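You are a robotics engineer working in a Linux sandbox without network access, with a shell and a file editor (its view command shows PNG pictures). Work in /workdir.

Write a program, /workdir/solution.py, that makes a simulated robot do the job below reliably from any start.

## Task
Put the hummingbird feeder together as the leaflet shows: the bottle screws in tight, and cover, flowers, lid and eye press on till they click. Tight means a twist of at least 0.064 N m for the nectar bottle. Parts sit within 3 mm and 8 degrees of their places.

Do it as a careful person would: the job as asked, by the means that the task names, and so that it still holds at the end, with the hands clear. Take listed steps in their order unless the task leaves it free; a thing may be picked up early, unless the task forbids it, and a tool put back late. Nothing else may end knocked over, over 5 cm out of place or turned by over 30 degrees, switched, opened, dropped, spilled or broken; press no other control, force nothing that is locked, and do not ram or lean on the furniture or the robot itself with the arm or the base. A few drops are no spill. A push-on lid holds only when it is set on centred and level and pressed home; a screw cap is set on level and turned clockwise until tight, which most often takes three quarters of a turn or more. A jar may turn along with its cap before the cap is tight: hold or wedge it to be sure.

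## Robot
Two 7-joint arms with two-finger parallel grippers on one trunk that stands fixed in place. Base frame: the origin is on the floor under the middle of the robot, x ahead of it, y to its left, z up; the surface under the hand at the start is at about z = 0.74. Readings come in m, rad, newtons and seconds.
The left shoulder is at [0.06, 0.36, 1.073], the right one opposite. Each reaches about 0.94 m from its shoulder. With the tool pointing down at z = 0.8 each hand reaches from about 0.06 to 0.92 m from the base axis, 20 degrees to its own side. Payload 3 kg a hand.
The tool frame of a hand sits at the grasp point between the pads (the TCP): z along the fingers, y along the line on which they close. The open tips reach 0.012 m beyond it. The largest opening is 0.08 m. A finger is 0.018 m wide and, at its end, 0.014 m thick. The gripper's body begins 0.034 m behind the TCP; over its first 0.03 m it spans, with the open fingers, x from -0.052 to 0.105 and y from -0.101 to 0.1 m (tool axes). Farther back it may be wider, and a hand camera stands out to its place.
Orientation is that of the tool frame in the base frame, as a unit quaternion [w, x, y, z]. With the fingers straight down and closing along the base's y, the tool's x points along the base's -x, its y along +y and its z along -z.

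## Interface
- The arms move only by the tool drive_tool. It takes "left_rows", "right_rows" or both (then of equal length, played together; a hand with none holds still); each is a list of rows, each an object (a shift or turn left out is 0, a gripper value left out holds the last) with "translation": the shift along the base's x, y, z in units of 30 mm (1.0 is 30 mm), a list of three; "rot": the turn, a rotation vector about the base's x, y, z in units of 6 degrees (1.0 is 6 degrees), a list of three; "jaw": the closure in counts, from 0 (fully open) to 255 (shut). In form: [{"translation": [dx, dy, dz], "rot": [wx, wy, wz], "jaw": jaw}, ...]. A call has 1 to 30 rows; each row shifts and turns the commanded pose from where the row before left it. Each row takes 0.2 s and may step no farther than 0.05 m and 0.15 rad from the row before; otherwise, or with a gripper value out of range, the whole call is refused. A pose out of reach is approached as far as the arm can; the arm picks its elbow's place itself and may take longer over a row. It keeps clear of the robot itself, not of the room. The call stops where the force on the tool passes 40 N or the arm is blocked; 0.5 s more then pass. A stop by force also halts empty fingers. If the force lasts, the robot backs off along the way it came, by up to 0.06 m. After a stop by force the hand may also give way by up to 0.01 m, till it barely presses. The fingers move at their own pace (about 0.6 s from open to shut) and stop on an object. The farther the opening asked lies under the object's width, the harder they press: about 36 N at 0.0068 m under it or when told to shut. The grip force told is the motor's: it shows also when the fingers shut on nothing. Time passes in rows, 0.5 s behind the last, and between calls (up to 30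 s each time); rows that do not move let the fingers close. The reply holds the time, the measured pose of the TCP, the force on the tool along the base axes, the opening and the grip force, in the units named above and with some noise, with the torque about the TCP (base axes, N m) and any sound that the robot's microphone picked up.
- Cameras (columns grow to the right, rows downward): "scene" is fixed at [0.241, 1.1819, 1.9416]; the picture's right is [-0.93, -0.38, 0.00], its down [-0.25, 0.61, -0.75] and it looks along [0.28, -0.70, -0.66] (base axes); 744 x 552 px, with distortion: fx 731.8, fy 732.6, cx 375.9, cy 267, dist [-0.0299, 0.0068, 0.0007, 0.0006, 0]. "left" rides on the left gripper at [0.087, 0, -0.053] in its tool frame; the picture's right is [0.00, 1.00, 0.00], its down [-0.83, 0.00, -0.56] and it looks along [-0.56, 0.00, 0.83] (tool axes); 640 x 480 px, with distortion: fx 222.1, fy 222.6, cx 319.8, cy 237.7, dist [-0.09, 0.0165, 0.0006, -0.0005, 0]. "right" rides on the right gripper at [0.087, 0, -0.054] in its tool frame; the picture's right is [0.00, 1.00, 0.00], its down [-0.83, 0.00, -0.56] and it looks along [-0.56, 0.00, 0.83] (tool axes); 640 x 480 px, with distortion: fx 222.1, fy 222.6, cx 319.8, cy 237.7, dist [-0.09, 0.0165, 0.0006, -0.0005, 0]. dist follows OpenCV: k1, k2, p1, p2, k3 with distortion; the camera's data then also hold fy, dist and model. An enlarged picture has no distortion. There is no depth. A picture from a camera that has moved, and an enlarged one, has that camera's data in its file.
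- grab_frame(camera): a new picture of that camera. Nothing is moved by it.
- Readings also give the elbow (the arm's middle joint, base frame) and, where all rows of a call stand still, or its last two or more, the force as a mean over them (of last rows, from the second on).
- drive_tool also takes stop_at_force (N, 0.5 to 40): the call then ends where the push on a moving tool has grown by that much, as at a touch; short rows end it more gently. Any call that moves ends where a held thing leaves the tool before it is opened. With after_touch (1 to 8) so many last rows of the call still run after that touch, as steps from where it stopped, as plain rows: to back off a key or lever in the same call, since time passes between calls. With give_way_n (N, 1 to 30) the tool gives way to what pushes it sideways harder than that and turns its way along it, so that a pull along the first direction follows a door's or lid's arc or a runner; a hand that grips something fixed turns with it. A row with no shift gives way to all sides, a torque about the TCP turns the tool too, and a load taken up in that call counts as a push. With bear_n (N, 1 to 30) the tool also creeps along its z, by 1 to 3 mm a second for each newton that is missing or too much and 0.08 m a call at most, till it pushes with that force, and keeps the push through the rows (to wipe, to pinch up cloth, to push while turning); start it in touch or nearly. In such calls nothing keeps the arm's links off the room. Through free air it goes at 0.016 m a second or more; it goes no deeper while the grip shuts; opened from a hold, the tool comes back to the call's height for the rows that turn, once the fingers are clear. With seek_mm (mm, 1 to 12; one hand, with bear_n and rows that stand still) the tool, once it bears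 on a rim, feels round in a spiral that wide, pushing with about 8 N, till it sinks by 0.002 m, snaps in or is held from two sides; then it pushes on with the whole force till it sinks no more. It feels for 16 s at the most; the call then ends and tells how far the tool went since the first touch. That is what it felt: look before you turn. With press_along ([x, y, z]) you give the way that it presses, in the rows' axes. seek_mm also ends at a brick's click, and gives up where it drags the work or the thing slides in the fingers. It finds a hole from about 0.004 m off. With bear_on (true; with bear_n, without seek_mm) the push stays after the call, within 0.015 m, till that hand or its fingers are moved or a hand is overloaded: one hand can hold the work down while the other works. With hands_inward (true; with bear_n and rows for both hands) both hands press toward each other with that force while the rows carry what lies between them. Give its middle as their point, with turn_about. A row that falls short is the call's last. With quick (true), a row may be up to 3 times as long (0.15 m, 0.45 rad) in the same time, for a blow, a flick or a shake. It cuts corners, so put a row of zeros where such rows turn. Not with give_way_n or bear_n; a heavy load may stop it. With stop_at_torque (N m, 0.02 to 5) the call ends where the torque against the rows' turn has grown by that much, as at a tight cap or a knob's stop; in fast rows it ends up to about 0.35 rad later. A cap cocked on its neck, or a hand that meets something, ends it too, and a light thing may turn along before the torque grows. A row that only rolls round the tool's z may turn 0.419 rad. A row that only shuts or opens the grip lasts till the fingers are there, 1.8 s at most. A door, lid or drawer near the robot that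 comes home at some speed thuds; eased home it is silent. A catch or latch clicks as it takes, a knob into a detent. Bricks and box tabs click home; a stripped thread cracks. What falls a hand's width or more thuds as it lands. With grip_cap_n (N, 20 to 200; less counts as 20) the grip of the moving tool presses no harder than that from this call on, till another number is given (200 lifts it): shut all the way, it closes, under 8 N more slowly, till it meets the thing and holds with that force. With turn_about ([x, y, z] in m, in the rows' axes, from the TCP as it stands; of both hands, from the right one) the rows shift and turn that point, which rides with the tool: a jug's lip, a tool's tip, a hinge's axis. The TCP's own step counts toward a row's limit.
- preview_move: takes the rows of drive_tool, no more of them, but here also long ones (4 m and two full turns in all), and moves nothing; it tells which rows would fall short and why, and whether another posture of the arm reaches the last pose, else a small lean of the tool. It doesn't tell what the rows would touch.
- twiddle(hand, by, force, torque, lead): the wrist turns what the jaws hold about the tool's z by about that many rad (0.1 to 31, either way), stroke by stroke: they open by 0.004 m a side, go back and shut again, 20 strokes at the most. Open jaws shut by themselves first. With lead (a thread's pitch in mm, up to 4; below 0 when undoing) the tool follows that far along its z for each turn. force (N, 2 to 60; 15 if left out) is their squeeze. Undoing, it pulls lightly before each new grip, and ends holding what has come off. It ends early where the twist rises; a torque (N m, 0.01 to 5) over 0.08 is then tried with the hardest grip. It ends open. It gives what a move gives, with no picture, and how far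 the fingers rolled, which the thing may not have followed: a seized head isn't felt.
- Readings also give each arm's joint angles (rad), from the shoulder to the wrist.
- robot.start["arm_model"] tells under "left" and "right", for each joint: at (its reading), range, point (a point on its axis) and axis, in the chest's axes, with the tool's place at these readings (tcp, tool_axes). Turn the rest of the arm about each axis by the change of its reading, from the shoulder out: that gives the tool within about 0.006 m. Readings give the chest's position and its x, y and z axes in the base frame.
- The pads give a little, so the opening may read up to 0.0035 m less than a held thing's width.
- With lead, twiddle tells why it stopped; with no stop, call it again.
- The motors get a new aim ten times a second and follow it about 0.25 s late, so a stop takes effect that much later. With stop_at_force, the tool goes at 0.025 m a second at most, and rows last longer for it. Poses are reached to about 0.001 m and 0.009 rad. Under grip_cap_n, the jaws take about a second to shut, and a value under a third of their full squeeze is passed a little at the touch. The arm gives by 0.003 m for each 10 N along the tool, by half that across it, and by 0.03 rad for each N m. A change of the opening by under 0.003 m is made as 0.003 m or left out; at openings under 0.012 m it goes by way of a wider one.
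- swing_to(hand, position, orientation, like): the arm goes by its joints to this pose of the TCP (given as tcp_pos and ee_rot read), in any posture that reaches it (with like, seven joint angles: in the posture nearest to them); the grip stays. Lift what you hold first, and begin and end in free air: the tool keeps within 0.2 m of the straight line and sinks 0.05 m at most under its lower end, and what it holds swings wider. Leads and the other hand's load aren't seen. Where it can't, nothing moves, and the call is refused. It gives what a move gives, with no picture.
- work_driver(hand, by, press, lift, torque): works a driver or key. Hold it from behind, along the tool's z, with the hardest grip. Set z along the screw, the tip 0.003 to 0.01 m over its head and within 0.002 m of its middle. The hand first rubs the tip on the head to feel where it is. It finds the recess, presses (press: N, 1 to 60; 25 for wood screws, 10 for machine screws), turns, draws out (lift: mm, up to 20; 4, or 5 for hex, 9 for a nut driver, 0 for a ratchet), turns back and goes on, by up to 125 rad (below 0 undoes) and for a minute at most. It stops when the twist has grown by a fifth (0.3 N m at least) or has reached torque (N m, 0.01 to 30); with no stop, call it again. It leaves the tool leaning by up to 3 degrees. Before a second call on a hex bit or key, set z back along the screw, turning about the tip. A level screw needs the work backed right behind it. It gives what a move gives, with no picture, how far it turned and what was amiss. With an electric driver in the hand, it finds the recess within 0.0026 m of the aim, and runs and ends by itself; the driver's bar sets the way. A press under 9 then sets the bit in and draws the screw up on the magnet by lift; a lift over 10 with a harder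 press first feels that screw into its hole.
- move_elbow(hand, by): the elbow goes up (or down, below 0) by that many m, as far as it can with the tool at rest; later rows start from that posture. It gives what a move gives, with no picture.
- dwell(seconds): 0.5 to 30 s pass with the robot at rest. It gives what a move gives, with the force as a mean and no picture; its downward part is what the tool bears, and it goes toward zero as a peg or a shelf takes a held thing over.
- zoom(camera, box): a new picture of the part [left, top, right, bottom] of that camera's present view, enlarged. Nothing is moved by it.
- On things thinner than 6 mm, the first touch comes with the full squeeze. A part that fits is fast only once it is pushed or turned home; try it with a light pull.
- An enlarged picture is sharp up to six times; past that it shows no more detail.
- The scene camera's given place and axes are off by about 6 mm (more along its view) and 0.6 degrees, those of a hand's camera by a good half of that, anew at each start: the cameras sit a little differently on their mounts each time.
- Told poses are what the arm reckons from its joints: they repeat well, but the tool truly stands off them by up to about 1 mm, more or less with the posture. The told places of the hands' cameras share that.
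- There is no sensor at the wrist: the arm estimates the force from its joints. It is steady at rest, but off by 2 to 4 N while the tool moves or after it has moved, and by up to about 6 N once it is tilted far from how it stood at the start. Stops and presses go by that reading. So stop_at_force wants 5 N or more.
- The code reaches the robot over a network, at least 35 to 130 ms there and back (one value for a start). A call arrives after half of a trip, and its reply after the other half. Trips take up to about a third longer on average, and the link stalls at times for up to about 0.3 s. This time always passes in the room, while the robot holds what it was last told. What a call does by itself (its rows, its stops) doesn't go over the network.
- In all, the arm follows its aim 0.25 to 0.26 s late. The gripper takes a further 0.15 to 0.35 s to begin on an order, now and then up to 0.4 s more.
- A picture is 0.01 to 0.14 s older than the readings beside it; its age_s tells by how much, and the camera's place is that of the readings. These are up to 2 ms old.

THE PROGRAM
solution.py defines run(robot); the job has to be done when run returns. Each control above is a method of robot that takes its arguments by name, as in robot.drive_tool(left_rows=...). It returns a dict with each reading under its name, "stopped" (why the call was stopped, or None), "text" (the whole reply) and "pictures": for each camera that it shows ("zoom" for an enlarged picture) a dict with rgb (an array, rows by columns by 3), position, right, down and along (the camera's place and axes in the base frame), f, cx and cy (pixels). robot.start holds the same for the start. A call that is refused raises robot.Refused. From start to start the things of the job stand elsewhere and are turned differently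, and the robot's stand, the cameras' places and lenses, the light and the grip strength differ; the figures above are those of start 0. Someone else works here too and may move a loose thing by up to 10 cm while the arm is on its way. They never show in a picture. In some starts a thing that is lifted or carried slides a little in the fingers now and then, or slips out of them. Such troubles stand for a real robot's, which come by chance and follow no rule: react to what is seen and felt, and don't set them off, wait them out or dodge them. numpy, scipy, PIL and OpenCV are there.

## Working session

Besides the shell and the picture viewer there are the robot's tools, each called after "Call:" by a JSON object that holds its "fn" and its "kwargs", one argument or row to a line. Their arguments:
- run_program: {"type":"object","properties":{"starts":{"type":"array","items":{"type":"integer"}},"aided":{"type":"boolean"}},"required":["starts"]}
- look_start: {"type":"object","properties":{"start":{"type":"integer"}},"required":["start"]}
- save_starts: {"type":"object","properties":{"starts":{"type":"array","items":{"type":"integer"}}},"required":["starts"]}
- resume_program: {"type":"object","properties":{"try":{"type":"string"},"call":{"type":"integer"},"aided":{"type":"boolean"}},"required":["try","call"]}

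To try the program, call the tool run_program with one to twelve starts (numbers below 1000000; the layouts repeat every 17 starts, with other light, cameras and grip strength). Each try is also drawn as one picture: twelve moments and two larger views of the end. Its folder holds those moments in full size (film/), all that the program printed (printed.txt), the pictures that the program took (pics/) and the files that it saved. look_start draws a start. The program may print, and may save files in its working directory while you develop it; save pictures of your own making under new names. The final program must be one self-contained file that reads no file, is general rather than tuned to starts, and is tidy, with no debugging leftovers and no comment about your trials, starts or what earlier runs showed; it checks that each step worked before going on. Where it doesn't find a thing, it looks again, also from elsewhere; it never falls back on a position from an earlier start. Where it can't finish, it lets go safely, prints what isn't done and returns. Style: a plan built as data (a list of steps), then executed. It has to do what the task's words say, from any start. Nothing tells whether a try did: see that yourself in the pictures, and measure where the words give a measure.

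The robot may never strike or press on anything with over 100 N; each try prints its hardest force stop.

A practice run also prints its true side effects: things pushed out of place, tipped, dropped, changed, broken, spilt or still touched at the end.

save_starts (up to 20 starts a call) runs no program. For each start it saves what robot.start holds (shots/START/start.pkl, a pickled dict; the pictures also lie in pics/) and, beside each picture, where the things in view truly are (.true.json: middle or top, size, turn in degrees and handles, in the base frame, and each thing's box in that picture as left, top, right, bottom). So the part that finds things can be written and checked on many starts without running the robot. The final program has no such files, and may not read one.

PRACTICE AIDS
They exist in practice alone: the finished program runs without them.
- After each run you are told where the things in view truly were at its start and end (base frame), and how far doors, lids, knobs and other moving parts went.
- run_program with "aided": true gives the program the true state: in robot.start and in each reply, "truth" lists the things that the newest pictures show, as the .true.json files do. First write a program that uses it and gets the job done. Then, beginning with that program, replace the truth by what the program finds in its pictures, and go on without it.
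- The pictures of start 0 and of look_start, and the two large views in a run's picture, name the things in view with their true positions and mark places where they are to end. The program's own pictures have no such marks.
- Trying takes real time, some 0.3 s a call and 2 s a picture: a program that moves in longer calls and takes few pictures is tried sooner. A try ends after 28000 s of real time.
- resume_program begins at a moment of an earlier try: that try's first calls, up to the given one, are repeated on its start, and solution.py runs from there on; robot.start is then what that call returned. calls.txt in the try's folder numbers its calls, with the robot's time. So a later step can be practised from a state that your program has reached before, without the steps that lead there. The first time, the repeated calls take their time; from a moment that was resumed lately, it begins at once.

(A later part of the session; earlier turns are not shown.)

```bash
cd /workdir/dev; cat p5_plan.py p6_arm.py
```

```text
# ---------------------------------------------------------------- reach and room

SHOULDER = np.array([0.06, 0.36, 1.073])
UPPER_ARM, FOREARM = 0.3266, 0.3928
SPINS = np.arange(40) * 9 * DEG
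PLAY = 5 * MM  # by so much the fingers open at least beyond a thing's width


def surface(blocks, spacing):
    """Points on the faces of blocks."""
    faces = []
    for block in blocks:
        cube = grid(*[np.linspace(0, 1, int(size / spacing) + 2) for size in norm(block[:3, :3].T)])
        faces.append(apply(block, cube[((cube == 0) | (cube == 1)).any(1)]))
    return np.concatenate(faces)


def finger_points(gap):
    return thinned(surface(hand_blocks(gap)[:6], 4 * MM), 3 * MM)


HAND_BODY = np.concatenate([thinned(surface(hand_blocks(0)[6:], 12 * MM), 10 * MM),
                            ball(0.046) - 0.135 * UP, ball(0.055) - 0.207 * UP])


class Posture:
    """How one arm stands, elbow up, with its tool at each of the given poses."""

    def __init__(self, sign, shoulder, poses):
        along, hub = poses[..., :3, 2], poses[..., :3, 3] - 0.207 * poses[..., :3, 2]
        forearm = hub - shoulder
        for _ in range(2):
            outward = unit(forearm - dot(forearm, along)[..., None] * along)
            self.wrist = hub - 0.088 * outward
            line = self.wrist - shoulder
            span = norm(line)
            droop = np.arccos(np.clip((span ** 2 + FOREARM ** 2 - UPPER_ARM ** 2) / (2 * span * FOREARM), -1, 1))
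            slope = np.arcsin(line[..., 2] / span) - droop - 12 * DEG
            forearm = level(heading(line)) * np.cos(slope)[..., None] + np.sin(slope)[..., None] * UP
        side = poses[..., :3, 0]
        twist = np.arctan2(dot(np.cross(side, -outward), along), dot(side, -outward))
        twist = wrap(twist + sign * 45 * DEG)
        self.spare = UPPER_ARM + FOREARM - span
        self.bend = angle_between(forearm, along) * np.sign(dot(outward, level(heading(line)) + UP))
        self.twist = twist
        self.lean = swing(-UP, along)
        yaw = heading(-(turn(-self.lean) @ poses[..., :3, :3])[..., 0])
        guess = heading(line) + twist - sign * 45 * DEG
        self.yaw = guess + wrap(yaw - guess)

    def comfort(self):
        """A score that falls towards the arm's limits and is minus infinity at them."""
        spare = self.spare - 0.012 * norm(self.lean)  # a leaning tool needs more of it for small corrections
        score = (np.minimum(spare / 0.04, 1) + 80 * np.minimum(spare - 0.004, 0) + 0.6 * np.minimum(self.bend / (35 * DEG), 1)
                 - 0.35 * (self.twist / np.pi) ** 2 - 1.5 * np.maximum(np.abs(self.twist) - 130 * DEG, 0))
        return np.where((self.spare > 0.004) & (self.bend > 10 * DEG) & (np.abs(self.twist) < 152 * DEG), score, -np.inf)


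def ease(poses, gap, relief):
    """A score for the room that the hand has at each pose and on its way there; minus infinity for none."""
    score = -0.5 * (angle_between(poses[:, :3, 2], -UP) / (45 * DEG)) ** 2 + 0.2 * poses[:, 2, 0]
    for points, least, plenty, weight in ((finger_points(gap), 1.5 * MM, 6 * MM, 1.2), (HAND_BODY, 4.5 * MM, 18 * MM, 0.6)):
        for batch in np.array_split(np.flatnonzero(np.isfinite(score)), len(score) // 1500 + 1):
            floor = (poses[batch, 2, :3] @ points.T).min(1) + poses[batch, 2, 3] - TABLE
            score[batch] += np.where(floor < least, -np.inf, 0.4 * np.minimum(floor / (2.5 * least), 1))
            batch = batch[floor >= least]
            placed = apply(poses[batch], points)
            room = np.minimum(relief.room(placed, plenty),
                              relief.room(placed[:, ::3] - 0.025 * poses[batch, None, :3, 2], plenty))
            score[batch] += np.where(room < least, -np.inf, weight * room / plenty)
    return score


class Grasps:
    """The ways to take a kind of thing by one of its walls: tool poses in its frame, by style and spin."""

    def __init__(self, kind, width, low, high, off_axis):
        self.width = width * MM
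        pitch, height, across, along = grid(SPINS, np.linspace(low + 3, high - 3, int(np.clip((high - low) // 4, 2, 6))),
                                            (-5.5, -3, 0, 3, 5.5), (1, 5, 7.5, 9)).T
        rotation = about((0, 1, 0), pitch) @ DOWN
        pad = np.stack([across, 0 * across, along], 1)
        tool = frame(rotation, (height[:, None] * UP + [0, off_axis, 0] - (rotation @ pad[..., None])[..., 0]) * MM)
        line = apply(inverse(tool), np.linspace((0, off_axis, low), (0, off_axis, high), 2 * int(high - low)) * MM) / MM
        inset = np.minimum(8.7 - np.abs(line[..., 0]), np.minimum(line[..., 2] + 5.7, 12 - line[..., 2]))
        length, depth = (inset > 0).sum(1) / 2, inset.max(1)
        quality = 0.8 * np.minimum(length / 14, 1) + 0.8 * np.minimum(depth / 6, 1)
        good = np.flatnonzero((length >= 4.5) & (depth >= 2.9))
        good = good[np.unique(np.round(np.c_[pitch[good] / DEG, tool[good, :3, 3] / (kind.shape.radius / 16 + 0.5 * MM)]), axis=0, return_index=True)[1]]
        poses = frame(about(UP, SPINS)) @ tool[good, None]
        skin = thinned(kind.shape.skin, kind.shape.radius / 12)
        free = np.array([self.free(apply(inverse(spins), skin)) for spins in poses])
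        self.poses, self.free_, self.quality = poses[free.any(1)], free[free.any(1)], quality[good][free.any(1)]

    def free(self, points):
        """Whether the hand can come along its fingers and shut without meeting these points (tool frame)."""
        x, y, z = np.abs(points[..., 0]), np.abs(points[..., 1]) - self.width / 2, points[..., 2]
        finger = (x < 11.5 * MM) & (y > 1.5 * MM) & (y < 34 * MM) & (z < 13.5 * MM)
        body = (x < 24 * MM) & (z < -31 * MM) | (x < 0.055) & (z < -38 * MM) | (points[..., 0] > 0) & (z < -43 * MM)
        return ~(finger | body).any(-1)


@functools.cache
def grasps_of(kind):
    return [Grasps(kind, *grip) for grip in kind.grips]


@dataclass
class Transfer:
    """One arm's way to take a thing and set it down: tool poses at both ends, and the thing's pose at the last."""
    score: float
    side: str
    width: float
    take: np.ndarray
    put: np.ndarray
    goal: np.ndarray


def rate(poses, allowed, relief, side):
    """How well one arm can stand at each pose, as far as its reach and its wrist's room go."""
    sign = 1 if side == "left" else -1
    score = np.full(allowed.shape, -np.inf)
    posture = Posture(sign, SHOULDER * [1, sign, 1], poses[allowed])
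    wrist = posture.wrist[:, None] + ball(0.062, 40)
    free = (posture.wrist[:, 2] > TABLE + 0.07) & (relief.room(wrist, 9 * MM) >= 9 * MM)
    score[allowed] = np.where(free, posture.comfort(), -np.inf)
    return score


def rate_grasps(grasps, pose, relief, allowed):
    """For each arm, the score of each grasp of a thing at this pose."""
    poses = pose @ grasps.poses
    allowed = allowed & (poses[..., 2, 2] < -np.cos(92 * DEG)) & (np.abs(poses[..., 2, 1]) < 0.5)
    scores = {side: rate(poses, allowed, relief, side) for side in SIDES}
    allowed = np.isfinite(np.maximum(*scores.values()))
    room = np.full(allowed.shape, -np.inf)
    room[allowed] = ease(poses[allowed], grasps.width + PLAY, relief) - 2 * np.abs(poses[allowed][:, 2, 1])
    return {side: score + room for side, score in scores.items()}


class Planner:
    """Finds the ways to bring one thing from where it is to a goal, among the other things."""

    def __init__(self, thing, relief):
        self.thing, self.relief = thing, relief
        self.takes = [(grasps, rate_grasps(grasps, thing.pose, relief, grasps.free_)) for grasps in grasps_of(thing.kind)]

    def can_take(self):
        return any(np.isfinite(scores).any() for _, takes in self.takes for scores in takes.values())

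    def transfers(self, goal, period):
        """Best first; the thing may end turned about its axis by any multiple of `period` degrees (0: any turn)."""
        found = []
        fits = (np.subtract.outer(np.arange(len(SPINS)), np.arange(len(SPINS))) * 9) % (period or 9) == 0
        for grasps, takes in self.takes:
            useful = np.isfinite(np.maximum(*takes.values())) @ fits
            for side, puts in rate_grasps(grasps, goal, self.relief, useful).items():
                total = np.where(fits, takes[side][:, :, None] + puts[:, None, :], -np.inf) + grasps.quality[:, None, None]
                best = total.reshape(len(total), -1).argmax(1)
                for style, (first, last) in enumerate(zip(*np.unravel_index(best, fits.shape))):
                    if np.isfinite(total[style, first, last]):
                        put = goal @ grasps.poses[style, last]
                        found.append(Transfer(total[style, first, last], side, grasps.width,
                                              self.thing.pose @ grasps.poses[style, first], put,
                                              put @ inverse(grasps.poses[style, first])))
        return sorted(found, key=lambda transfer: -transfer.score)


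def free_places(others, overview, radius):
    """Places on the table with room for a thing of this radius: where, the room to spare, each arm's distance."""
    relief = Relief(others)
    room = cv2.distanceTransform((relief.heights == 0).astype(np.uint8), cv2.DIST_L2, 5) * relief.CELL
    places = grid(np.arange(0.5, 0.86, 0.005), np.arange(-0.55, 0.55, 0.005), [TABLE])
    spare = room[relief.cells(places)] - radius
    good = (spare > 0.006) & (overview.inset(places) > min(radius + 0.03, 0.075))
    spans = np.stack([norm((places - SHOULDER * [1, sign, 1])[:, :2]) for sign in (1, -1)], 1)
    return places[good], spare[good], spans[good]


def best_places(places, scores, count):
    chosen = []
    for place in places[np.argsort(-scores)]:
        if len(chosen) < count and all(norm(place - other) > 0.05 for other in chosen):
            chosen.append(place)
    return chosen


def gaps(places, radius, thing):
    """How far a thing stays from circles round these places, as seen from above."""
    return KDTree(thing.points[:, :2]).query(places[..., :2])[0] - radius


def riders(thing, others):
    """The loose things that lie on this one."""
    def overlap(upper, lower):
        skin = apply(lower.pose, lower.kind.shape.skin)
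        return (Relief([upper]).height(skin) > skin[:, 2] + 2 * MM).sum()

    return [other for other in others if other.kind.grips and gaps(thing.middle, thing.kind.shape.radius, other) < 0
            and overlap(other, thing) > max(overlap(thing, other), 20)]


def stands_flat(thing):
    return thing.tilt < 2 * DEG and abs(thing.pose[2, 3] - TABLE) < 3 * MM


def building_sites(basin, others, overview):
    """Where the feeder can be built: in reach of the arms from above, and with few loose things in the way."""
    radius = BASIN.shape.radius
    places, spare, spans = free_places([thing for thing in others if not thing.kind.grips], overview, radius)
    away = norm((places - basin.middle)[:, :2])
    staying = 0.5 * (away < 0.005) if stands_flat(basin) else -2.0 * (away < 0.12)
    scores = (0.6 * np.minimum(spare / 0.03, 1) + staying - 1.5 * away
              - 25 * np.maximum(spans.min(1) - 0.7, 0) - 9 * np.clip(spans.max(1) - 0.72, 0, 0.13))
    for thing in others:
        if thing.kind.grips:
            gap, wanted = gaps(places, radius, thing), 0.06 if thing.kind in (BOTTLE, EYE) else 0.025
            scores -= 0.5 * (gap < 6 * MM) + 0.4 * np.clip(1 - gap / wanted, 0, 1)
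    return best_places(places[spans.min(1) < 0.742], scores[spans.min(1) < 0.742], 5)


def detours(planner, others, overview, leads_on=lambda planner: True):
    """Transfers to a free place that `leads_on`, or else to one where the thing lies more upright or less cramped."""
    thing, kind = planner.thing, planner.thing.kind
    places, spare, spans = free_places(others, overview, kind.shape.radius)
    scores = np.minimum(spare / 0.08, 1) - 10 * np.maximum(spans.max(1) - 0.7, 0) - 0.5 * norm(places - thing.middle)
    cramped, second_best = planner.relief.room(thing.points, 18 * MM) < 18 * MM, []
    for tilt, spin in sorted(kind.rests + kind.tips, key=lambda rest: (rest[0] > 0) == (kind is FLOWER)):
        if tilt * DEG > thing.tilt + 40 * DEG or not planner.can_take():
            continue
        for place in best_places(places, scores, 3):
            found = []
            for yaw in np.arange(0, 360 if tilt % 180 else 1, 45):
                rotation = about(UP, yaw * DEG) @ about((0, 1, 0), tilt * DEG) @ about(UP, spin * DEG)
                found += planner.transfers(resting(kind.shape, rotation, place), 0)[:1]
            for transfer in sorted(found, key=lambda transfer: -transfer.score)[:3]:
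                if (tilt, spin) in kind.rests and leads_on(Planner(Thing(kind, transfer.goal), planner.relief)):
                    yield transfer
                elif tilt * DEG < thing.tilt - 20 * DEG:
                    second_best.append(transfer)
                elif cramped and (tilt, spin) in kind.rests:
                    second_best.append(replace(transfer, score=transfer.score - 5))
    yield from sorted(second_best, key=lambda transfer: -transfer.score)


def drags(thing, relief, overview):
    """Ways to slide a thing into the open with the shut fingertips on its top, best first."""
    skin = apply(thing.pose, thing.kind.shape.skin)
    top = np.array([*thing.middle[:2], skin[norm((skin - thing.middle)[:, :2]) < 0.3 * thing.kind.shape.radius, 2].max()])
    if thing.kind is EYE:
        top = spot(thing.pose, UP * 20 * MM) + UP * 7.5 * MM
    starts = np.concatenate([
        frame(about(UP, SPINS) @ about((0, 1, 0), tilt * DEG) @ DOWN, top) @ frame(place=(edge * MM, 0, -12 * MM))
        for tilt, edge in ((0, 0), (0, 6), (0, -6), (20, 9), (-20, -9), (40, 9), (-40, -9))])
    skin, found = skin[::len(skin) // 400], []
    for distance, angle in itertools.product((0.035, 0.07), SPINS[::2]):
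        shift = distance * level(angle)
        way = skin + np.linspace(0, shift, 8)[:, None]
        rubs = (relief.height(way) > way[..., 2]).sum(1)
        if rubs.max() > rubs[0] or rubs[-1] or overview.inset(way[-1]).min() < 0.015:
            continue
        room = np.mean([relief.room(way[-1], most) / most for most in (9 * MM, 27 * MM)])
        far = min(norm((top + shift - SHOULDER * [1, sign, 1])[:2]) for sign in (1, -1))
        poses = shifted(starts, np.linspace(0, shift, 3)[:, None])
        for side in SIDES:
            scores = rate(poses, np.ones(poses.shape[:2], bool), relief, side).min(0)
            fine = np.isfinite(scores)
            scores[fine] += ease(poses[:, fine].reshape(-1, 4, 4), 0, relief).reshape(3, -1).min(0)
            if np.isfinite(scores.max()):
                found.append(Transfer(scores.max() + 2 * room - 20 * max(far - 0.72, 0), side, 0.0,
                                      *poses[::2, scores.argmax()], shifted(thing.pose, shift)))
    return sorted(found, key=lambda transfer: -transfer.score)


# ---------------------------------------------------------------- the arms

STIFFNESS = 1600  # N for each metre that the arm is told to go on against a hard stop


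def camera_pose(picture):
    axes = np.array([picture["right"], picture["down"], picture["along"]], float).T
    return frame(Rotation.from_matrix(axes).as_matrix(), picture["position"])


def rows_through(poses, stride, sweep):
    """Rows of drive_tool from the first pose through the others, none longer than `stride` m or `sweep` rad."""
    rows = []
    for here, there in zip(poses, poses[1:]):
        shift = there[:3, 3] - here[:3, 3]
        spin = Rotation.from_matrix(there[:3, :3] @ here[:3, :3].T).as_rotvec()
        count = int(np.ceil(max(norm(shift) / stride, norm(spin) / sweep) - 1e-3))
        rows += [{"translation": (shift / count / 0.03).tolist(), "rot": (spin / count / (6 * DEG)).tolist()}
                 for _ in range(count)]
    return rows


def miss(pose, other):
    """How far two poses are apart, as (distance, angle)."""
    return norm(pose[:3, 3] - other[:3, 3]), Rotation.from_matrix(pose[:3, :3] @ other[:3, :3].T).magnitude()


class Arm:
    """One arm with its gripper and camera; `readings` and `sounds` are shared with the other arm."""

    def __init__(self, robot, side, readings, sounds):
        self.robot, self.side, self.readings, self.sounds = robot, side, readings, sounds
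        self.sign = 1 if side == "left" else -1
        self.rest = frame(about(UP, -self.sign * 90 * DEG) @ DOWN, (0.66, self.sign * 0.53, 1.04))
        self.easy_joints = list(readings[f"{side}_joint angles"])
        self.lens = self.call("grab_frame", camera=side)["pictures"][side]
        self.mount, self.calibrated = inverse(self.pose) @ camera_pose(self.lens), False

    def call(self, control, **arguments):
        try:
            reply = getattr(self.robot, control)(**arguments)
        except self.robot.Refused as refusal:
            raise Setback(f"the robot refused {control}: {refusal}") from refusal
        self.readings.update(reply)
        if reply.get("heard"):
            self.sounds.append(str(reply["heard"]))
        return reply

    @property
    def pose(self):
        w, *xyz = self.readings[f"{self.side}_ee_rot"]
        return frame(Rotation.from_quat([*xyz, w]).as_matrix(), self.readings[f"{self.side}_tcp_pos"])

    @property
    def gap(self):
        return self.readings[f"{self.side}_finger_gap"]

    @property
    def force(self):
        return np.array(self.readings[f"{self.side}_wrist_force"])

    @property
    def wound_up(self):
        """Whether the shoulder has come round backwards, where it soon meets its limit."""
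        swivel, lift = self.readings[f"{self.side}_joint angles"][:2]
        return abs(swivel) > 1.5 and lift < 0.7

    def posture(self, poses):
        return Posture(self.sign, SHOULDER * [1, self.sign, 1], np.asarray(poses))

    def drive(self, rows, **options):
        """Play rows; tells whether they ran to their end."""
        return not any(self.call("drive_tool", **{f"{self.side}_rows": rows[start:start + 30]}, **options)["stopped"]
                       for start in range(0, len(rows), 30))

    def move(self, *poses, stride=0.045, **options):
        return self.drive(rows_through([self.pose, *poses], stride, 0.14), **options)

    def settle(self, pose, within=0.3 * MM):
        """Take out what a move left over."""
        for _ in range(3):
            distance, angle = miss(self.pose, pose)
            if distance < within and angle < within / 0.04:
                return
            self.move(pose)

    def feel(self, pose, force=6, stride=0.005):
        """Move slowly to a pose, or until something is touched; tells how far short it ended."""
        if not self.move(pose, stride=stride, stop_at_force=force) and miss(self.pose, pose)[0] > 2.5 * MM:
            self.move(pose, stride=stride / 2, stop_at_force=force)
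        return miss(self.pose, pose)[0]

    def set_gap(self, gap):
        self.drive([{"jaw": int(np.clip(round(255 * (1 - gap / 0.08)), 0, 255))}])

    def open_wide(self):
        if self.gap < 0.075:
            self.set_gap(0.08)

    def holds(self, gap):
        """Whether the fingers still hold what they had at this opening."""
        return abs(self.gap - gap) < 3 * MM and self.gap > MM

    def unload(self, idle):
        """Rise until the tool no longer presses down; `idle` is what the force reads in free air."""
        for _ in range(4):
            push = self.force[2] - idle[2]
            if push < 3:
                return
            self.move(shifted(self.pose, UP * (push - 1) / STIFFNESS))

    def push(self, enough):
        """Press straight down ever harder until `enough()` or the arm's limit, then take the push off again.

        Tells whether it came to that limit.
        """
        start, pushed = self.pose, np.zeros(3)
        while not enough() and self.force[2] < 35.5 and pushed[2] > -0.04:
            shift = np.array([*0.7 * (start - self.pose)[:2, 3], -min(4, 38 - self.force[2]) / STIFFNESS])
            if not self.move(shifted(self.pose, shift)):
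                return True
            pushed += shift
        hardest = self.force[2]
        self.move(shifted(self.pose, -pushed), stride=0.008)
        return hardest >= 35.5

    def sweep(self, start, end, stride, sweep):
        """Poses from one to another, turning the way round that the wrist allows."""
        posture = self.posture([start, end])
        lean, yaw = posture.lean, posture.yaw
        turning = abs(yaw[1] - yaw[0]) + norm(lean[1] - lean[0])
        count = int(max(miss(start, end)[0] / stride, turning / sweep)) + 2
        return frame(turn(np.linspace(*lean, count)) @ about(UP, np.linspace(*yaw, count)) @ DOWN,
                     np.linspace(start[:3, 3], end[:3, 3], count))

    def can_pass(self, *poses):
        """Whether the robot itself finds all of these poses in reach, one after the other."""
        path = [self.pose]
        for pose in poses:
            path += list(self.sweep(path[-1], pose, 0.25, 0.7)[1:])
        return "every row is in reach" in self.call(
            "preview_move", **{f"{self.side}_rows": rows_through(path, 1.0, 1.0)[:30]})["text"]

    def travel(self, goal, relief, load=np.zeros((0, 3))):
        """Go to a pose high over everything; gently with a `load`, the points of a held thing in the tool frame."""
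        pace = 0.6 if len(load) else 1.0
        path = self.sweep(self.pose, goal, 0.03 * pace, 0.13 * pace)
        if miss(self.pose, goal)[0] > 0.03 or miss(self.pose, goal)[1] > 0.2:
            points = apply(path, np.concatenate([finger_points(self.gap), HAND_BODY, load]))
            lack = (np.maximum(relief.height(points, 18 * MM) + 0.02, TABLE + 0.06) - points[..., 2]).max(1)
            heights = np.pad(path[:, 2, 3] + np.maximum(lack, 0), 2, "edge")
            path[:, 2, 3] = np.lib.stride_tricks.sliding_window_view(heights, 5).max(1)
        through = self.move(*path, goal, stride=0.045 * pace)
        if not through or miss(self.pose, goal)[0] > 0.01 or miss(self.pose, goal)[1] > 0.1:
            raise Setback(f"the {self.side} arm was stopped on its way")

    def park(self, relief):
        """Go to the arm's place of rest, and stand there in an easy posture."""
        if miss(self.pose, self.rest)[0] > 0.02:
            with contextlib.suppress(Setback):
                self.travel(self.rest, relief)
        if miss(self.pose, self.rest)[0] > 0.02 or self.wound_up:
            self.move(shifted(self.pose, UP * max(1.05 - self.pose[2, 3], 0)))
            x, y, z, w = Rotation.from_matrix(self.rest[:3, :3]).as_quat()
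            self.call("swing_to", hand=self.side, position=self.rest[:3, 3].tolist(), orientation=[w, x, y, z],
                      like=self.easy_joints)

    def picture(self, points):
        """An enlarged picture that takes in the given points, as far as the camera sees them."""
        whole = View(self.lens, self.pose @ self.mount)
        pixels = np.clip(whole.project(points), 0, whole.size)
        half = np.maximum(np.ptp(pixels, axis=0) / 2, whole.size / 12.2)
        middle = np.clip((pixels.min(0) + pixels.max(0)) / 2, half, whole.size - half)
        box = np.concatenate([middle - half, middle + half]).astype(int).tolist()
        return self.call("zoom", camera=self.side, box=box)["pictures"]["zoom"]

    def look(self, points):
        return View(self.picture(points), self.pose @ self.mount, self.pose @ hand_blocks(self.gap)[:7])

    def look_at(self, points, margin):
        return self.look((points[::8, None] + margin * np.vstack([EYE3, -EYE3])).reshape(-1, 3))

    def calibrate(self):
        """Find out from a picture of the open fingers how the camera truly sits."""
        views = [View(self.picture(apply(self.pose, grid((-0.012, 0.016), (-0.062, 0.062), (-0.03, 0.012)))), self.mount)]
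        edges = Wire(open_hand_edges(), self.mount[:3, 3])
        steps = np.arange(-6, 7) * 1.5 * MM
        first = scan(edges, [np.eye(4)], grid(steps, steps, steps), views, 1.5 * MM, keep=1)[0]
        match = refine(edges, first, views, (3, 3, 3, 0.2, 0.2, 0.2), (2, 1.5, 1, 0.7, 0.5, 0.4))
        if match.support > 0.6:
            self.mount, self.calibrated = inverse(match.pose) @ self.mount, True
```

```bash
cd /workdir/dev; cat p2_parts.py hooks.py; cat /workdir/lg; cat k3.py; cat dv.py
```

```text
def unhidden(points, eye, shapes):
    """Which points none of the (shape, pose) hides from the eye."""
    seen = np.ones(len(points), bool)
    for shape, pose in shapes:
        into = inverse(pose)
        seen[seen] = ~shape.hides(apply(into, points[seen]), spot(into, eye))
    return seen


class Group:
    """Several (shape, pose) that are seen as one, with the interface of a Shape."""

    def __init__(self, members):
        first = members[0][0]
        self.members, self.middle, self.radius = members, first.middle, first.radius
        self.clear, self.skin = first.clear, first.skin
        self.points = np.concatenate([apply(pose, shape.points) for shape, pose in members])
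        self.tangents = np.concatenate([shape.tangents @ pose[:3, :3].T for shape, pose in members])

    def outline(self, eye, most):
        indices, silhouettes, start = [], [], 0
        for number, (shape, pose) in enumerate(self.members):
            index, silhouette = shape.outline(spot(inverse(pose), eye), int(most * shape.radius / self.radius))
            seen = unhidden(self.points[start + index], eye, self.members[:number] + self.members[number + 1:])
            indices.append(start + index[seen])
            silhouettes.append(silhouette[seen])
            start += len(shape.points)
        return np.concatenate(indices), np.concatenate(silhouettes)


class Wire:
    """Straight edges that always show, with the interface of a Shape."""

    clear = False

    def __init__(self, edges, middle):
        share = np.linspace(0.12, 0.88, 9)[:, None]
        self.points = (edges[:, :1] + share * (edges[:, 1:] - edges[:, :1])).reshape(-1, 3)
        self.tangents, self.middle = unit(edges[:, 1] - edges[:, 0]).repeat(len(share), 0), middle

    def outline(self, eye, most):
        return np.arange(len(self.points)), np.ones(len(self.points), bool)


def open_hand_edges():
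    """The edges of the wide open hand that its own camera sees, in the tool frame."""
    finger = np.reshape([
        (7.4, 40.1, 10.9, 7.4, 48.8, 11.1), (8.9, 49.5, 7.6, 9.2, 49.5, -7.5),
        (8.6, 48.1, -5.8, -8.7, 48.1, -5.8), (-8.3, 47.3, -5.6, -7.6, 39.0, -5.7),
        (-8.8, 40.3, -6.8, -8.7, 40.1, 0.5), (9.1, 54.3, 8.2, 9.3, 54.4, -7.8),
        (9.4, 55.6, -6.0, 10.8, 65.2, -22.4), (10.8, 65.3, -22.9, 10.9, 65.2, -32.4),
        (-9.0, 48.4, -6.4, -9.9, 56.4, -20.3), (10.1, 52.2, -23.0, -7.3, 52.6, -22.8),
        (9.2, 48.3, -6.2, 10.7, 58.6, -24.1)], (-1, 2, 3))
    body = [[(15.05, y, -34.4), (15.05, y + 30, -34.4)] for y in (-45, -15, 15)]
    return np.concatenate([finger, finger * [1, -1, 1], body]) * MM


# ---------------------------------------------------------------- the things of the job

def fivefold(pose):
    return [frame(about(UP, k * 72 * DEG)) @ pose for k in range(5)]


def solid(*profile, **options):
    """A piece whose profile begins and ends on its axis."""
    return Piece([(0, profile[0][1]), *profile, (0, profile[-1][1])], **options)


def bore(radius, chamfer, top, bottom, x=0, y=0, at=np.eye(4)):
    return Piece([(radius + chamfer, top), (radius, top - chamfer), (radius, bottom), (0, bottom), (0, top)], 20,
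                 at @ frame(place=(x * MM, y * MM, 0)), marks=(0, 1), hole=True)


@dataclass(eq=False)
class Kind:
    """What is known of one kind of thing; its z axis points up in the finished feeder.

    `rests` are the (tilt, spin) in degrees in which it can lie, `period` is the turn about its axis
    after which it looks the same (0 if it is round) and `grips` are (width, low, high, off axis) in mm
    of the straight walls that the fingers may take.
    """
    name: str
    count: int
    colour: str
    shape: Shape
    rests: tuple = ((0, 0),)
    period: int = 0
    grips: tuple = ()
    tips: tuple = ()


BASIN = Kind("basin", 1, "red", Shape([
    solid((59, 0), (59.8, 1), (59.8, 27.6), (57.1, 27.6), (57.1, 4.6), (15.1, 4.6), (15.1, 10), (12.7, 10),
          (12.7, 4.6), sides=72),
    torus(84.4, 2.65, 20, frame(place=(0, 0, 4 * MM))),
    *[box((59, 84), (-2.4, 2.4), (3.2, 7.2), at) for at in fivefold(np.eye(4))]], 4),
    period=72, grips=((3, 14, 27.6, 58.5),))
COVER = Kind("cover", 1, "red", Shape([
    Piece([(8, 0), (55, 0), (55, 7), (60, 7), (60, 14), (21, 14), (21, 33.1), (16.9, 33.1), (15.4, 31.6),
           (15.4, 15.5), (8, 15.5), (8, 0)], 72),
    *[bore(4.25, 1, 14, 0, 43, at=at) for at in fivefold(np.eye(4))]], 4),
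    period=72, grips=((42, 15, 33, 0),))
VALVE = Kind("float valve", 1, "white", Shape([
    solid((10.4, 0), (11.75, 1), (11.75, 18.9), (3.6, 23), sides=32, marks=(1,))], 1.5),
    rests=((0, 0), (90, 0), (152, 0), (180, 0)), grips=((23.5, 1, 18.9, 0),), tips=((27, 0), (117, 0)))
FLOWER = Kind("flower", 5, "white", Shape([
    solid((3, 0), (4, 1), (4, 13.2), sides=24),
    solid((8.4, 13.1), (11.28, 15), (11.28, 21.1), sides=60, lobes=0.11),
    solid((5.2, 21.1), (5.2, 22), (4.6, 23.4), (3.2, 24), (1.5, 24), sides=24, marks=(5,))], 1),
    rests=((0, 0), (53, 36), (90, 36), (180, 0)), period=72, grips=((23, 14.8, 21.1, 0), (8, 0, 13, 0)),
    tips=((104, 36),))
BOTTLE = Kind("bottle", 1, "clear", Shape([
    solid((14.7, 0), (14.7, 15), (21, 15), (26, 27.5), (26, 115.5), (23, 115.5), marks=(6,))], 3, clear=True),
    rests=((0, 0), (90, 0), (180, 0)), grips=((52, 28, 115.5, 0), (29.4, 0, 15, 0)))
LID = Kind("lid", 1, "red", Shape([
    solid((22, 0), (22, 7.5), (26.8, 7.5), (26.8, 22.2), (5.2, 22.2), (4.3, 21.3), (4.3, 8), sides=64)], 2),
    rests=((0, 0), (90, 0), (180, 0)), grips=((53.6, 7.5, 22.2, 0),), tips=((98, 0), (36, 0)))
EYE = Kind("hanging eye", 1, "gold", Shape([
    solid((2.8, 0), (4, 1.2), (4, 12), (7.5, 12), (7.5, 26.8), sides=32),
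    torus(12, 2.4, 12, frame(about((0, 1, 0), 90 * DEG), (0, 0, 40.1 * MM)))], 1.2),
    rests=((100.5, 0),), period=180, grips=((15, 12, 26.8, 0),))
LONG_BOARD = Kind("long board", 1, "wood", Shape([
    box((-85, 85), (-55, 55), (0, 22)),
    *[bore(4.5, 0.5, 22, 8, x, y) for x in (-60, 0, 60) for y in (-28, 28)]], 5), period=180)
SQUARE_BOARD = Kind("square board", 1, "wood", Shape([
    box((-45, 45), (-45, 45), (0, 22)), bore(15.5, 0.5, 22, 4)], 4), period=90)
LEAFLET_LEAN = 36 * DEG
LEAFLET = Kind("leaflet", 1, "paper", Shape([
    box((0, 4), (-210, 210), (0, 325), frame(about((0, 1, 0), LEAFLET_LEAN), (0, 0, 2 * MM)))], 8), period=360)


# ======================= dev hooks
import time as _t, pickle as _pk, traceback as _tb
_G={'n':0,'job':None,'log':open('log.txt','w')}
def _log(*a):
    j=_G['job']; c=j.arm.readings['clock'] if j else 0
    print(f'[{c:6.1f}]',*a,file=_G['log'],flush=True)
def _f(v,k=1): return '('+' '.join(f'{x:.{k}f}' for x in np.ravel(v))+')'
def _shot(name,views,things,others=()):
    for v in views[:1]:
        im=np.ascontiguousarray(v.rgb).copy()
        for shape,pose,col in things:
            for u in trace(shape,pose,v,300,others)[2]: cv2.circle(im,(int(u[0]*16),int(u[1]*16)),14,col,-1,cv2.LINE_AA,4)
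        _pk.dump([dict(jpg=cv2.imencode('.jpg',w.rgb,[1,92])[1],pose=w.pose,blocks=w.blocks,focal=w.focal,centre=w.centre,fit=things[0][1]) for w in views],open(f"v{_G['n']+1:03d}.pkl",'wb'))
        _G['n']+=1; cv2.putText(im,f"{_G['n']} {name}",(5,22),0,.7,(255,255,0),2)
        cv2.imwrite(f"o{_G['n']:03d}.jpg",im[...,::-1],[cv2.IMWRITE_JPEG_QUALITY,85])
_locate=locate
def locate(kind,poses,views,spread,others=(),**k):
    r=_locate(kind,poses,views,spread,others,**k)
    if not _G.get('quiet'):
        d=r.pose[:3,3]-poses[len(poses)//2][:3,3]
        _shot(f'{kind.name} {r.support:.2f}',views,[(kind.shape,r.pose,(0,255,0))],others)
        _log(f"   #{_G['n']} locate {kind.name} n={len(poses)} sup={r.support:.2f} d={_f(d*1000)} at={_f(r.middle,4)} tilt={np.degrees(r.tilt):.1f} yaw={np.degrees(heading(r.pose[:3,0])):.0f}")
    return r
def _wrap(cls,name,before=None,after=None):
    f=getattr(cls,name)
    def g(self,*a,**k):
        if before: before(self,*a,**k)
        r=f(self,*a,**k)
        if after: after(r,self,*a,**k)
        return r
    g.__name__=name; setattr(cls,name,g)
def _call(r,self,control,**k):
    if 'tr' in _G: _G['tr'].append(f"{self.force[2]:.0f}N/{norm(self.force[:2]):.0f}@{(self.pose[2,3]*1000)%100:.1f}")
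    if control=='zoom': _G['pic']=r['pictures']['zoom']
    if r.get('truth'):
        for t in r['truth']: _G.setdefault('truth',{})[t['name'],round(t['centre'][0],2),round(t['centre'][1],2)]=t
        for t in r['truth']: _G.setdefault('recent',{})[t['name'],round(t['centre'][0],2),round(t['centre'][1],2)]=t
    if r.get('stopped') or r.get('heard'): _log('   !',control,self.side,(r.get('stopped') or '').split('hand): ')[-1][:45].replace('\n',' '),'heard',r.get('heard'),'p',_f(self.pose[:3,3],4),'F',_f(self.force),'gap',self.gap)
    if control!='preview_move' and 'out of reach' in r.get('text',''): _log('   ! out of reach',_f(self.readings[f'{self.side}_joint angles'],2))
    if control=='preview_move' and 'every row is in reach' not in r['text']: _log('   preview:',r['text'][:300].replace('\n',' '))
_wrap(Arm,'call',after=_call)
_wrap(Arm,'feel',after=lambda r,s,p,*a,**k:_log(f'   feel short={r*1000:.1f}',_f((s.pose[:3,3]-p[:3,3])*1000),'F',_f(s.force)))
_wrap(Arm,'settle',after=lambda r,s,p,*a,**k:miss(s.pose,p)[0]>.0009 and _log(f'   settle left',_f((s.pose[:3,3]-p[:3,3])*1000),f'{np.degrees(miss(s.pose,p)[1]):.2f}'))
0 and _wrap(Arm,'unload',before=lambda s,i:_log('   unload F',_f(s.force),'idle',_f(i),'p',_f(s.pose[:3,3],4)),after=lambda r,s,i:_log('      ->',_f(s.force),'p',_f(s.pose[:3,3],4)))
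def _jt(r,s,*a,**k):
    q=np.array(s.readings[f'{s.side}_joint angles']); (abs(q[0])>1.2 or q[1]<0.1) and _log('   joints',s.side[0],_f(q,2),'elbow',_f(s.readings[f'{s.side}_elbow'],2),'tcp',_f(s.pose[:3,3],2),'z',_f(s.pose[:3,2],1))
_wrap(Arm,'travel',after=_jt)
def _pu(s,e): _G['tr']=[]
_wrap(Arm,'push',_pu,lambda r,s,e:_log('   push',' '.join(_G.pop('tr')),'clicked',e()))
_wrap(Arm,'calibrate',after=lambda r,s:_log('calibrated',s.side,s.calibrated))
def _init(r,s,robot): _G['job']=s
_wrap(Job,'__init__',after=_init)
def _ph(r,s):
    _pk.dump([dict(jpg=cv2.imencode('.jpg',w.rgb,[1,92])[1],pose=w.pose,blocks=w.blocks,focal=w.focal,centre=w.centre,fit=k) for k in (0,1) for w in r[k]],open(f"v{900+s.surveys}.pkl",'wb'))
_wrap(Job,'photograph_table',after=_ph)
_gather=gather
def gather(kinds,o,v,known,*a):
    r=_gather(kinds,o,v,known,*a); m=sum(k.count-sum(t.kind is k for t in known+r) for k in kinds)
    if m: _log('   missing',m,[k.name for k in kinds])
    return r
def _sv0(s,step): _G['quiet']=True; _G['recent']={}; _log('survey')
def _sv1(r,s,step):
    _G['quiet']=False; _log('  found',[(t.kind.name[:6],_f(t.middle[:2],3),round(np.degrees(t.tilt)),round(float(t.support),2)) for t in s.things if s.surveys==1 or t.kind is step.kind or t.kind is BASIN or t.support<.5])
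    if s.surveys>1:
        T=[t for t in _G.get('recent',{}).values() if step.kind.name.split()[-1] in t['name'].split()[-1]]
        _log('  truth',[(_f(t['centre'],3),t.get('tilt')) for t in T])
    _G['recent']={}
_wrap(Job,'survey',_sv0,_sv1)
def _tk(s,part,plan):
    t=[np.degrees(angle_between(p[:3,2],-UP))*(1 if p[2,0]>0 else -1) for p in (plan.take,plan.put)]
    _log(f'take {part.kind.name} at {_f(part.middle,3)} tilt {np.degrees(part.tilt):.0f} {plan.side} score {plan.score:.1f} tilts {_f(t,0)} w={plan.width} goal {_f(plan.goal[:3,3],3)} {np.degrees(angle_between(plan.goal[:3,2],UP)):.0f}')
_wrap(Job,'take',_tk,lambda r,s,p,pl:_log('   hold',None if r is None else _f(r[:3,3]*1000),'gap',s.arm.gap))
_look_at=Arm.look_at
def look_at(self,*a):
    _G['view']=_look_at(self,*a); return _G['view']
Arm.look_at=look_at
def _sh(r,s,part,hold):
    m=refine(part.kind.shape,part.pose,[_G['view']],(.01,)*6,(0.3,))
    _shot(f'held {m.support:.2f}',[_G['view']],[(part.kind.shape,part.pose,(0,255,0))])
    _log(f"   #{_G['n']} held sup={m.support:.2f} d={_f((spot(r,part.kind.shape.middle)-spot(hold,part.kind.shape.middle))*1000)} rot={_f(np.degrees(Rotation.from_matrix(r[:3,:3]@hold[:3,:3].T).as_rotvec()))}")
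_wrap(Job,'sight_held',after=_sh)
DROPS={}
_carry=Job.carry
def carry(self,part,hold,pose):
    name=part.kind.name.split()[-1]; arm=self.arm
    if DROPS.get(name,0)>0 and miss(arm.pose,pose)[0]>0.08:
        DROPS[name]-=1; rng=np.random.default_rng(int(arm.readings['clock']*10))
        def drive(rows,**o):
            del arm.drive
            k=int(rng.integers(3,max(4,min(len(rows)-2,14)))); rows=[dict(r) for r in rows[:k+3]]
            rows[k]['jaw']=int(np.clip(255*(1-(arm.gap+.012)/.08),0,255)); arm.drive(rows); _log('   DEV DROP',name,_f(arm.pose[:3,3],3))
            arm.call('dwell',seconds=0.5); return False
        arm.drive=drive
    return _carry(self,part,hold,pose)
Job.carry=carry
_wrap(Arm,'call',after=lambda r,s,c,**k: c=='swing_to' and _log('   SWING',s.side,_f(s.readings[f'{s.side}_joint angles'],2)))
_print=print
def print(*a,**k):
    if 'file' in k: return _print(*a,**k)
    _log('##',*a)
    import sys
    if sys.exc_info()[0] not in (None,Setback): _log(_tb.format_exc()); _print(_tb.format_exc()[-500:])
    if not str(a[0]).startswith('done'): _print(f"[{_G['job'].arm.readings['clock']:.0f}]",*a)
_run=run
def run(robot):
    t0=_t.time()
    try: _run(robot)
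    except Exception: _log(_tb.format_exc()); _print(_tb.format_exc()[-700:])
    import resource; _print('MB',resource.getrusage(0).ru_maxrss//1024,'real',round(_t.time()-t0),'cpu',round(_t.process_time()),'sim',_G['job'].arm.readings['clock'])
#!/bin/bash
# lg run t0 t1
awk -v a=$2 -v b=$3 '{t=substr($0,2,6)+0; if (t>=a && t<=b) print}' /workdir/runs/$1*/log.txt | cut -c1-${4:-190}
exec(open('/workdir/dev/dv.py').read())
def base(run,n,cover=True):
    V=pv(run,n); W=[v for v in V if v.fit==0]; O=Overview(W)
    known=[find_leaflet(W)]; known+=gather([BASIN],O,V,known,LIKELY); b=known[1]
    if cover:
        known.append(Thing(VALVE,b.pose@frame(place=(0,0,.0046)))); known.append(Thing(COVER,b.pose@frame(about(UP,36*DEG),(0,0,.02))))
    for kinds in ([LONG_BOARD],[SQUARE_BOARD],[LID],[EYE]): known+=gather(kinds,O,V,known,LIKELY)
    return V,O,known
if __name__=='__main__':
  for run,n,p in (('030_start62',903,(.609,.016,.756)),('030_start54',903,(.653,-.005,.776))):
    V,O,known=base(run,n); p=np.array(p); known+=gather([BOTTLE],O,V,known,LIKELY)
    rel=Relief(known); P=O.likely_places(FLOWER,known,rel)[:20]; P[:,2]=np.maximum(rel.height(P),TABLE)
    print(run,[(i,(P[i]-p).round(3)) for i in np.argsort(norm((P-p)[:,:2]))[:3]],len(P))
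    q=P[np.argmin(norm((P-p)[:,:2]))]
    for f in (fit_resting,fit_propped):
        t=f(FLOWER,q,V,known); print('  ',f.__name__,f'{t.support:.2f}',((t.middle-p)*1000).round(),f'{np.degrees(t.tilt):.0f}',clash(t,known))
import sys,time,os
os.chdir('/workdir/dev')
for f in ('p1_geom','p2_parts','p3_view','p4_find','p5_plan','sdata'): exec(compile(open(f+'.py').read(),f+'.py','exec'))
TABLE=0.74
NAMES={'feeder basin':BASIN,'float valve':VALVE,'feeder cover':COVER,'feeder flower':FLOWER,'nectar bottle':BOTTLE,'bottle lid':LID,'hanging eye':EYE,'leaflet':LEAFLET}
def tk(t): return NAMES.get(t['name']) or (LONG_BOARD if t['size'][0]>0.1 else SQUARE_BOARD)
def nearest(T,th):
    c=[(norm((np.array(t['centre'])-th.middle)[:2]),t) for t in T if tk(t) is th.kind]
    return min(c,key=lambda p:p[0])
KN={k.name:k for k in (BASIN,COVER,VALVE,FLOWER,BOTTLE,LID,EYE,LONG_BOARD,SQUARE_BOARD,LEAFLET)}
def crop(v,p,half,things=(),n=320,label='',others=()):
    c=v.project(np.array(p)); h=half*v.scale(np.array(p))
    M=np.array([[2*h/n,0,c[0]-h],[0,2*h/n,c[1]-h]])
    im=cv2.warpAffine(v.rgb,M,(n,n),flags=cv2.WARP_INVERSE_MAP|cv2.INTER_CUBIC)
    for th in things:
        px=trace(th.kind.shape,th.pose,v,260,others)[2]
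        for u in (px-M[:,2])/M[0,0]: cv2.circle(im,(int(u[0]*16),int(u[1]*16)),10,(0,255,0),-1,cv2.LINE_AA,4)
    cv2.putText(im,label,(5,16),0,.5,(255,255,0),1); return im

def layout(L):
    K,lo,hi=pickle.load(open(f'/workdir/dev/known{L}.pkl','rb'))
    return [Thing(KN[n],p,su) for n,p,su in K],lo,hi
def pv(run,n):
    V=[]
    for d in pickle.load(open(glob.glob(f'/workdir/runs/{run}*/v{n:03d}.pkl')[0],'rb')):
        v=View(dict(rgb=cv2.imdecode(d['jpg'],1),f=d['focal'][0],fy=d['focal'][1],cx=d['centre'][0]+.5,cy=d['centre'][1]+.5),d['pose'],d['blocks']); v.fit=d['fit']; V.append(v)
    return V
def sheet(ims,cols,f='/tmp/a.png'):
    ims=ims+[ims[0]*0]*(-len(ims)%cols)
    cv2.imwrite(f,np.vstack([np.hstack(ims[i:i+cols]) for i in range(0,len(ims),cols)])[...,::-1])
```

```bash
cd /workdir; ./lg 032_start79 530 720 200 | head -60; cat dev/k6.py; grep -l "bottle slipped" runs/*/printed.txt | head -40
```

```text
[ 534.0]    feel short=0.8 (-0.8 -0.1 0.3) F (0.0 1.1 -0.3)
[ 538.7]    #65 locate bottle n=1 sup=0.81 d=(3.8 -0.0 0.1) at=(0.6579 0.1249 0.7658) tilt=90.1 yaw=-180
[ 538.7]    #66 locate bottle n=68 sup=0.80 d=(-54.1 -57.7 -0.3) at=(0.6579 0.1250 0.7657) tilt=90.0 yaw=171
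[ 545.4] take bottle at (0.658 0.125 0.766) tilt 90 left score 8.9 tilts (-27 63) w=0.052000000000000005 goal (0.670 -0.033 0.785) 0
[ 549.5]    #67 locate bottle n=1 sup=0.62 d=(0.2 0.5 -0.4) at=(0.6577 0.1253 0.7657) tilt=90.1 yaw=-179
[ 549.5]    #68 locate bottle n=68 sup=0.61 d=(-57.4 -57.3 -0.2) at=(0.6577 0.1254 0.7657) tilt=90.1 yaw=-92
[ 557.0]    feel short=0.5 (-0.2 -0.2 -0.3) F (0.3 1.7 0.7)
[ 558.8]    hold (-76.4 -0.0 43.7) gap 0.0508
[ 562.2]    ! drive_tool left the held thing left the tool; the commanded p heard None p (0.6604 0.0825 0.8763) F (0.0 -0.5 1.6) gap 0.0264
[ 562.2] ## setback: the bottle slipped out of the fingers
[ 565.6] survey
[ 608.7]   found [('basin', '(0.671 -0.034)', 0, 0.8), ('bottle', '(0.716 0.224)', 90, 0.71)]
[ 608.7]   truth []
[ 621.1] take bottle at (0.716 0.224 0.766) tilt 90 left score 8.9 tilts (-27 63) w=0.052000000000000005 goal (0.671 -0.034 0.785) 0
[ 624.6]    #69 locate bottle n=1 sup=0.62 d=(-0.3 -0.2 -0.1) at=(0.7161 0.2241 0.7659) tilt=90.2 yaw=-77
[ 624.6]    #70 locate bottle n=68 sup=0.62 d=(-57.9 -58.0 0.0) at=(0.7161 0.2241 0.7659) tilt=90.2 yaw=-87
[ 630.1]    feel short=0.5 (0.3 0.4 -0.1) F (0.3 2.7 1.5)
[ 631.9]    hold (-76.8 -0.0 43.8) gap 0.0512
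[ 640.1]    joints l (1.40 1.00 -0.83 1.55 -0.58 0.86 -1.18) elbow (0.17 0.08 1.20) tcp (0.67 -0.04 0.90) z (0.7 0.6 -0.5)
[ 640.1]    #71 held sup=0.65 d=(-0.1 -0.0 -0.3) rot=(-0.2 -0.3 -0.5)
[ 640.1]    #72 locate cover n=13 sup=0.72 d=(-0.6 0.3 0.9) at=(0.6703 -0.0336 0.7774) tilt=0.2 yaw=68
[ 643.7]    feel short=0.8 (-0.0 -0.7 -0.3) F (0.5 0.9 1.2)
[ 646.2]    settle left (0.9 0.1 0.2) 0.29
[ 648.0]    feel short=0.9 (-0.4 -0.7 0.4) F (1.7 2.3 -0.8)
[ 657.5]    #73 locate cover n=13 sup=0.77 d=(-0.1 0.7 0.2) at=(0.6703 -0.0327 0.7767) tilt=0.2 yaw=68
[ 666.5]    feel short=0.6 (-0.1 0.1 -0.6) F (-0.1 1.0 0.9)
[ 669.2]    settle left (0.1 -0.9 -0.1) 0.24
[ 672.9]    #74 locate cover n=13 sup=0.76 d=(0.4 -0.8 0.4) at=(0.6706 -0.0335 0.7769) tilt=0.1 yaw=68
[ 676.8]    #75 locate cover n=13 sup=0.72 d=(0.7 -0.2 0.3) at=(0.6712 -0.0337 0.7769) tilt=0.2 yaw=68
[ 680.7]    #76 locate cover n=13 sup=0.73 d=(0.3 -0.1 0.3) at=(0.6714 -0.0337 0.7768) tilt=0.1 yaw=68
[ 684.5]    #77 locate cover n=13 sup=0.73 d=(0.2 -0.5 0.3) at=(0.6716 -0.0341 0.7769) tilt=0.2 yaw=68
[ 688.2]    #78 locate cover n=13 sup=0.73 d=(0.1 -0.2 0.0) at=(0.6718 -0.0342 0.7766) tilt=0.1 yaw=68
[ 698.7]    settle left (-0.7 -0.5 -1.1) 0.44
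[ 702.3]    #79 locate cover n=13 sup=0.76 d=(-1.2 0.7 0.3) at=(0.6706 -0.0336 0.7768) tilt=0.1 yaw=67
[ 706.0]    #80 locate cover n=13 sup=0.73 d=(0.5 -0.2 0.1) at=(0.6710 -0.0338 0.7767) tilt=0.1 yaw=67
[ 709.7]    #81 locate cover n=13 sup=0.74 d=(0.5 -0.6 0.2) at=(0.6715 -0.0343 0.7768) tilt=0.2 yaw=67
[ 713.5]    #82 locate cover n=13 sup=0.73 d=(0.1 -0.1 0.3) at=(0.6717 -0.0343 0.7768) tilt=0.2 yaw=67
[ 717.2]    #83 locate cover n=13 sup=0.73 d=(0.2 -0.1 0.3) at=(0.6719 -0.0344 0.7768) tilt=0.2 yaw=67
__name__='x'
exec(open('/workdir/dev/k3.py').read())
import re
if sys.argv[1]=='a':
  for s in sorted(SRUNS):
    V=sviews(s); T=alltruth(s); t0=time.time(); K,lo,hi=layout(s%17)
    O=Overview([v for v in V if v.tag=='wide']); known=[k for k in K if k.kind not in (BOTTLE,FLOWER,VALVE)]; b=[k for k in K if k.kind is BOTTLE][0]
    r=gather([BOTTLE],O,V,known,LIKELY); P=O.likely_places(BOTTLE,known,footing(known))
    print(s,f'old {b.support:.2f} rank',np.argmin(norm((P-b.middle)[:,:2])),[(f'{t.support:.2f}',round(norm(t.middle-b.middle)*1000),round(np.degrees(angle_between(t.pose[:3,2],b.pose[:3,2])))) for t in r],f'{time.time()-t0:.0f}s',flush=True)
else:
  for n in (905,906,907):
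    V,O,known=base('030_start63',n); p=np.array((.785,-.004,.786)); t0=time.time()
    print(n,[(f'{t.support:.2f}',round(norm(t.middle-p)*1000),round(np.degrees(t.tilt))) for t in gather([BOTTLE],O,V,known,LIKELY)],f'{time.time()-t0:.0f}s',flush=True)
  out=[]
  for f in sorted(glob.glob('/workdir/runs/0[23][0-9]_start*/log.txt')):
    run=f.split('/')[-2]
    for l in open(f):
        m=re.search(r'#(\d+) locate bottle n=68 sup=(\S+)',l)
        if m:
            try: V=pv(run,int(m[1]))
            except Exception: continue
            b=Thing(BOTTLE,V[0].fit); p=np.array([*b.middle[:2]+.004,TABLE])
            t=locate(BOTTLE,list(rest_poses(BOTTLE,p)),V,.012)
            out.append(f'{m[2]}>{t.support:.2f}'+('' if norm(t.middle-b.middle)<.002 and angle_between(t.pose[:3,2],b.pose[:3,2])<.05 else f'!{run}'))
  print(*out)
runs/030_start53/printed.txt
runs/030_start54/printed.txt
runs/030_start57/printed.txt
runs/030_start60/printed.txt
runs/030_start62/printed.txt
runs/030_start63/printed.txt
runs/031_start68/printed.txt
runs/031_start69/printed.txt
runs/031_start73/printed.txt
runs/031_start75/printed.txt
runs/031_start76/printed.txt
runs/031_start78/printed.txt
runs/032_start79/printed.txt
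```

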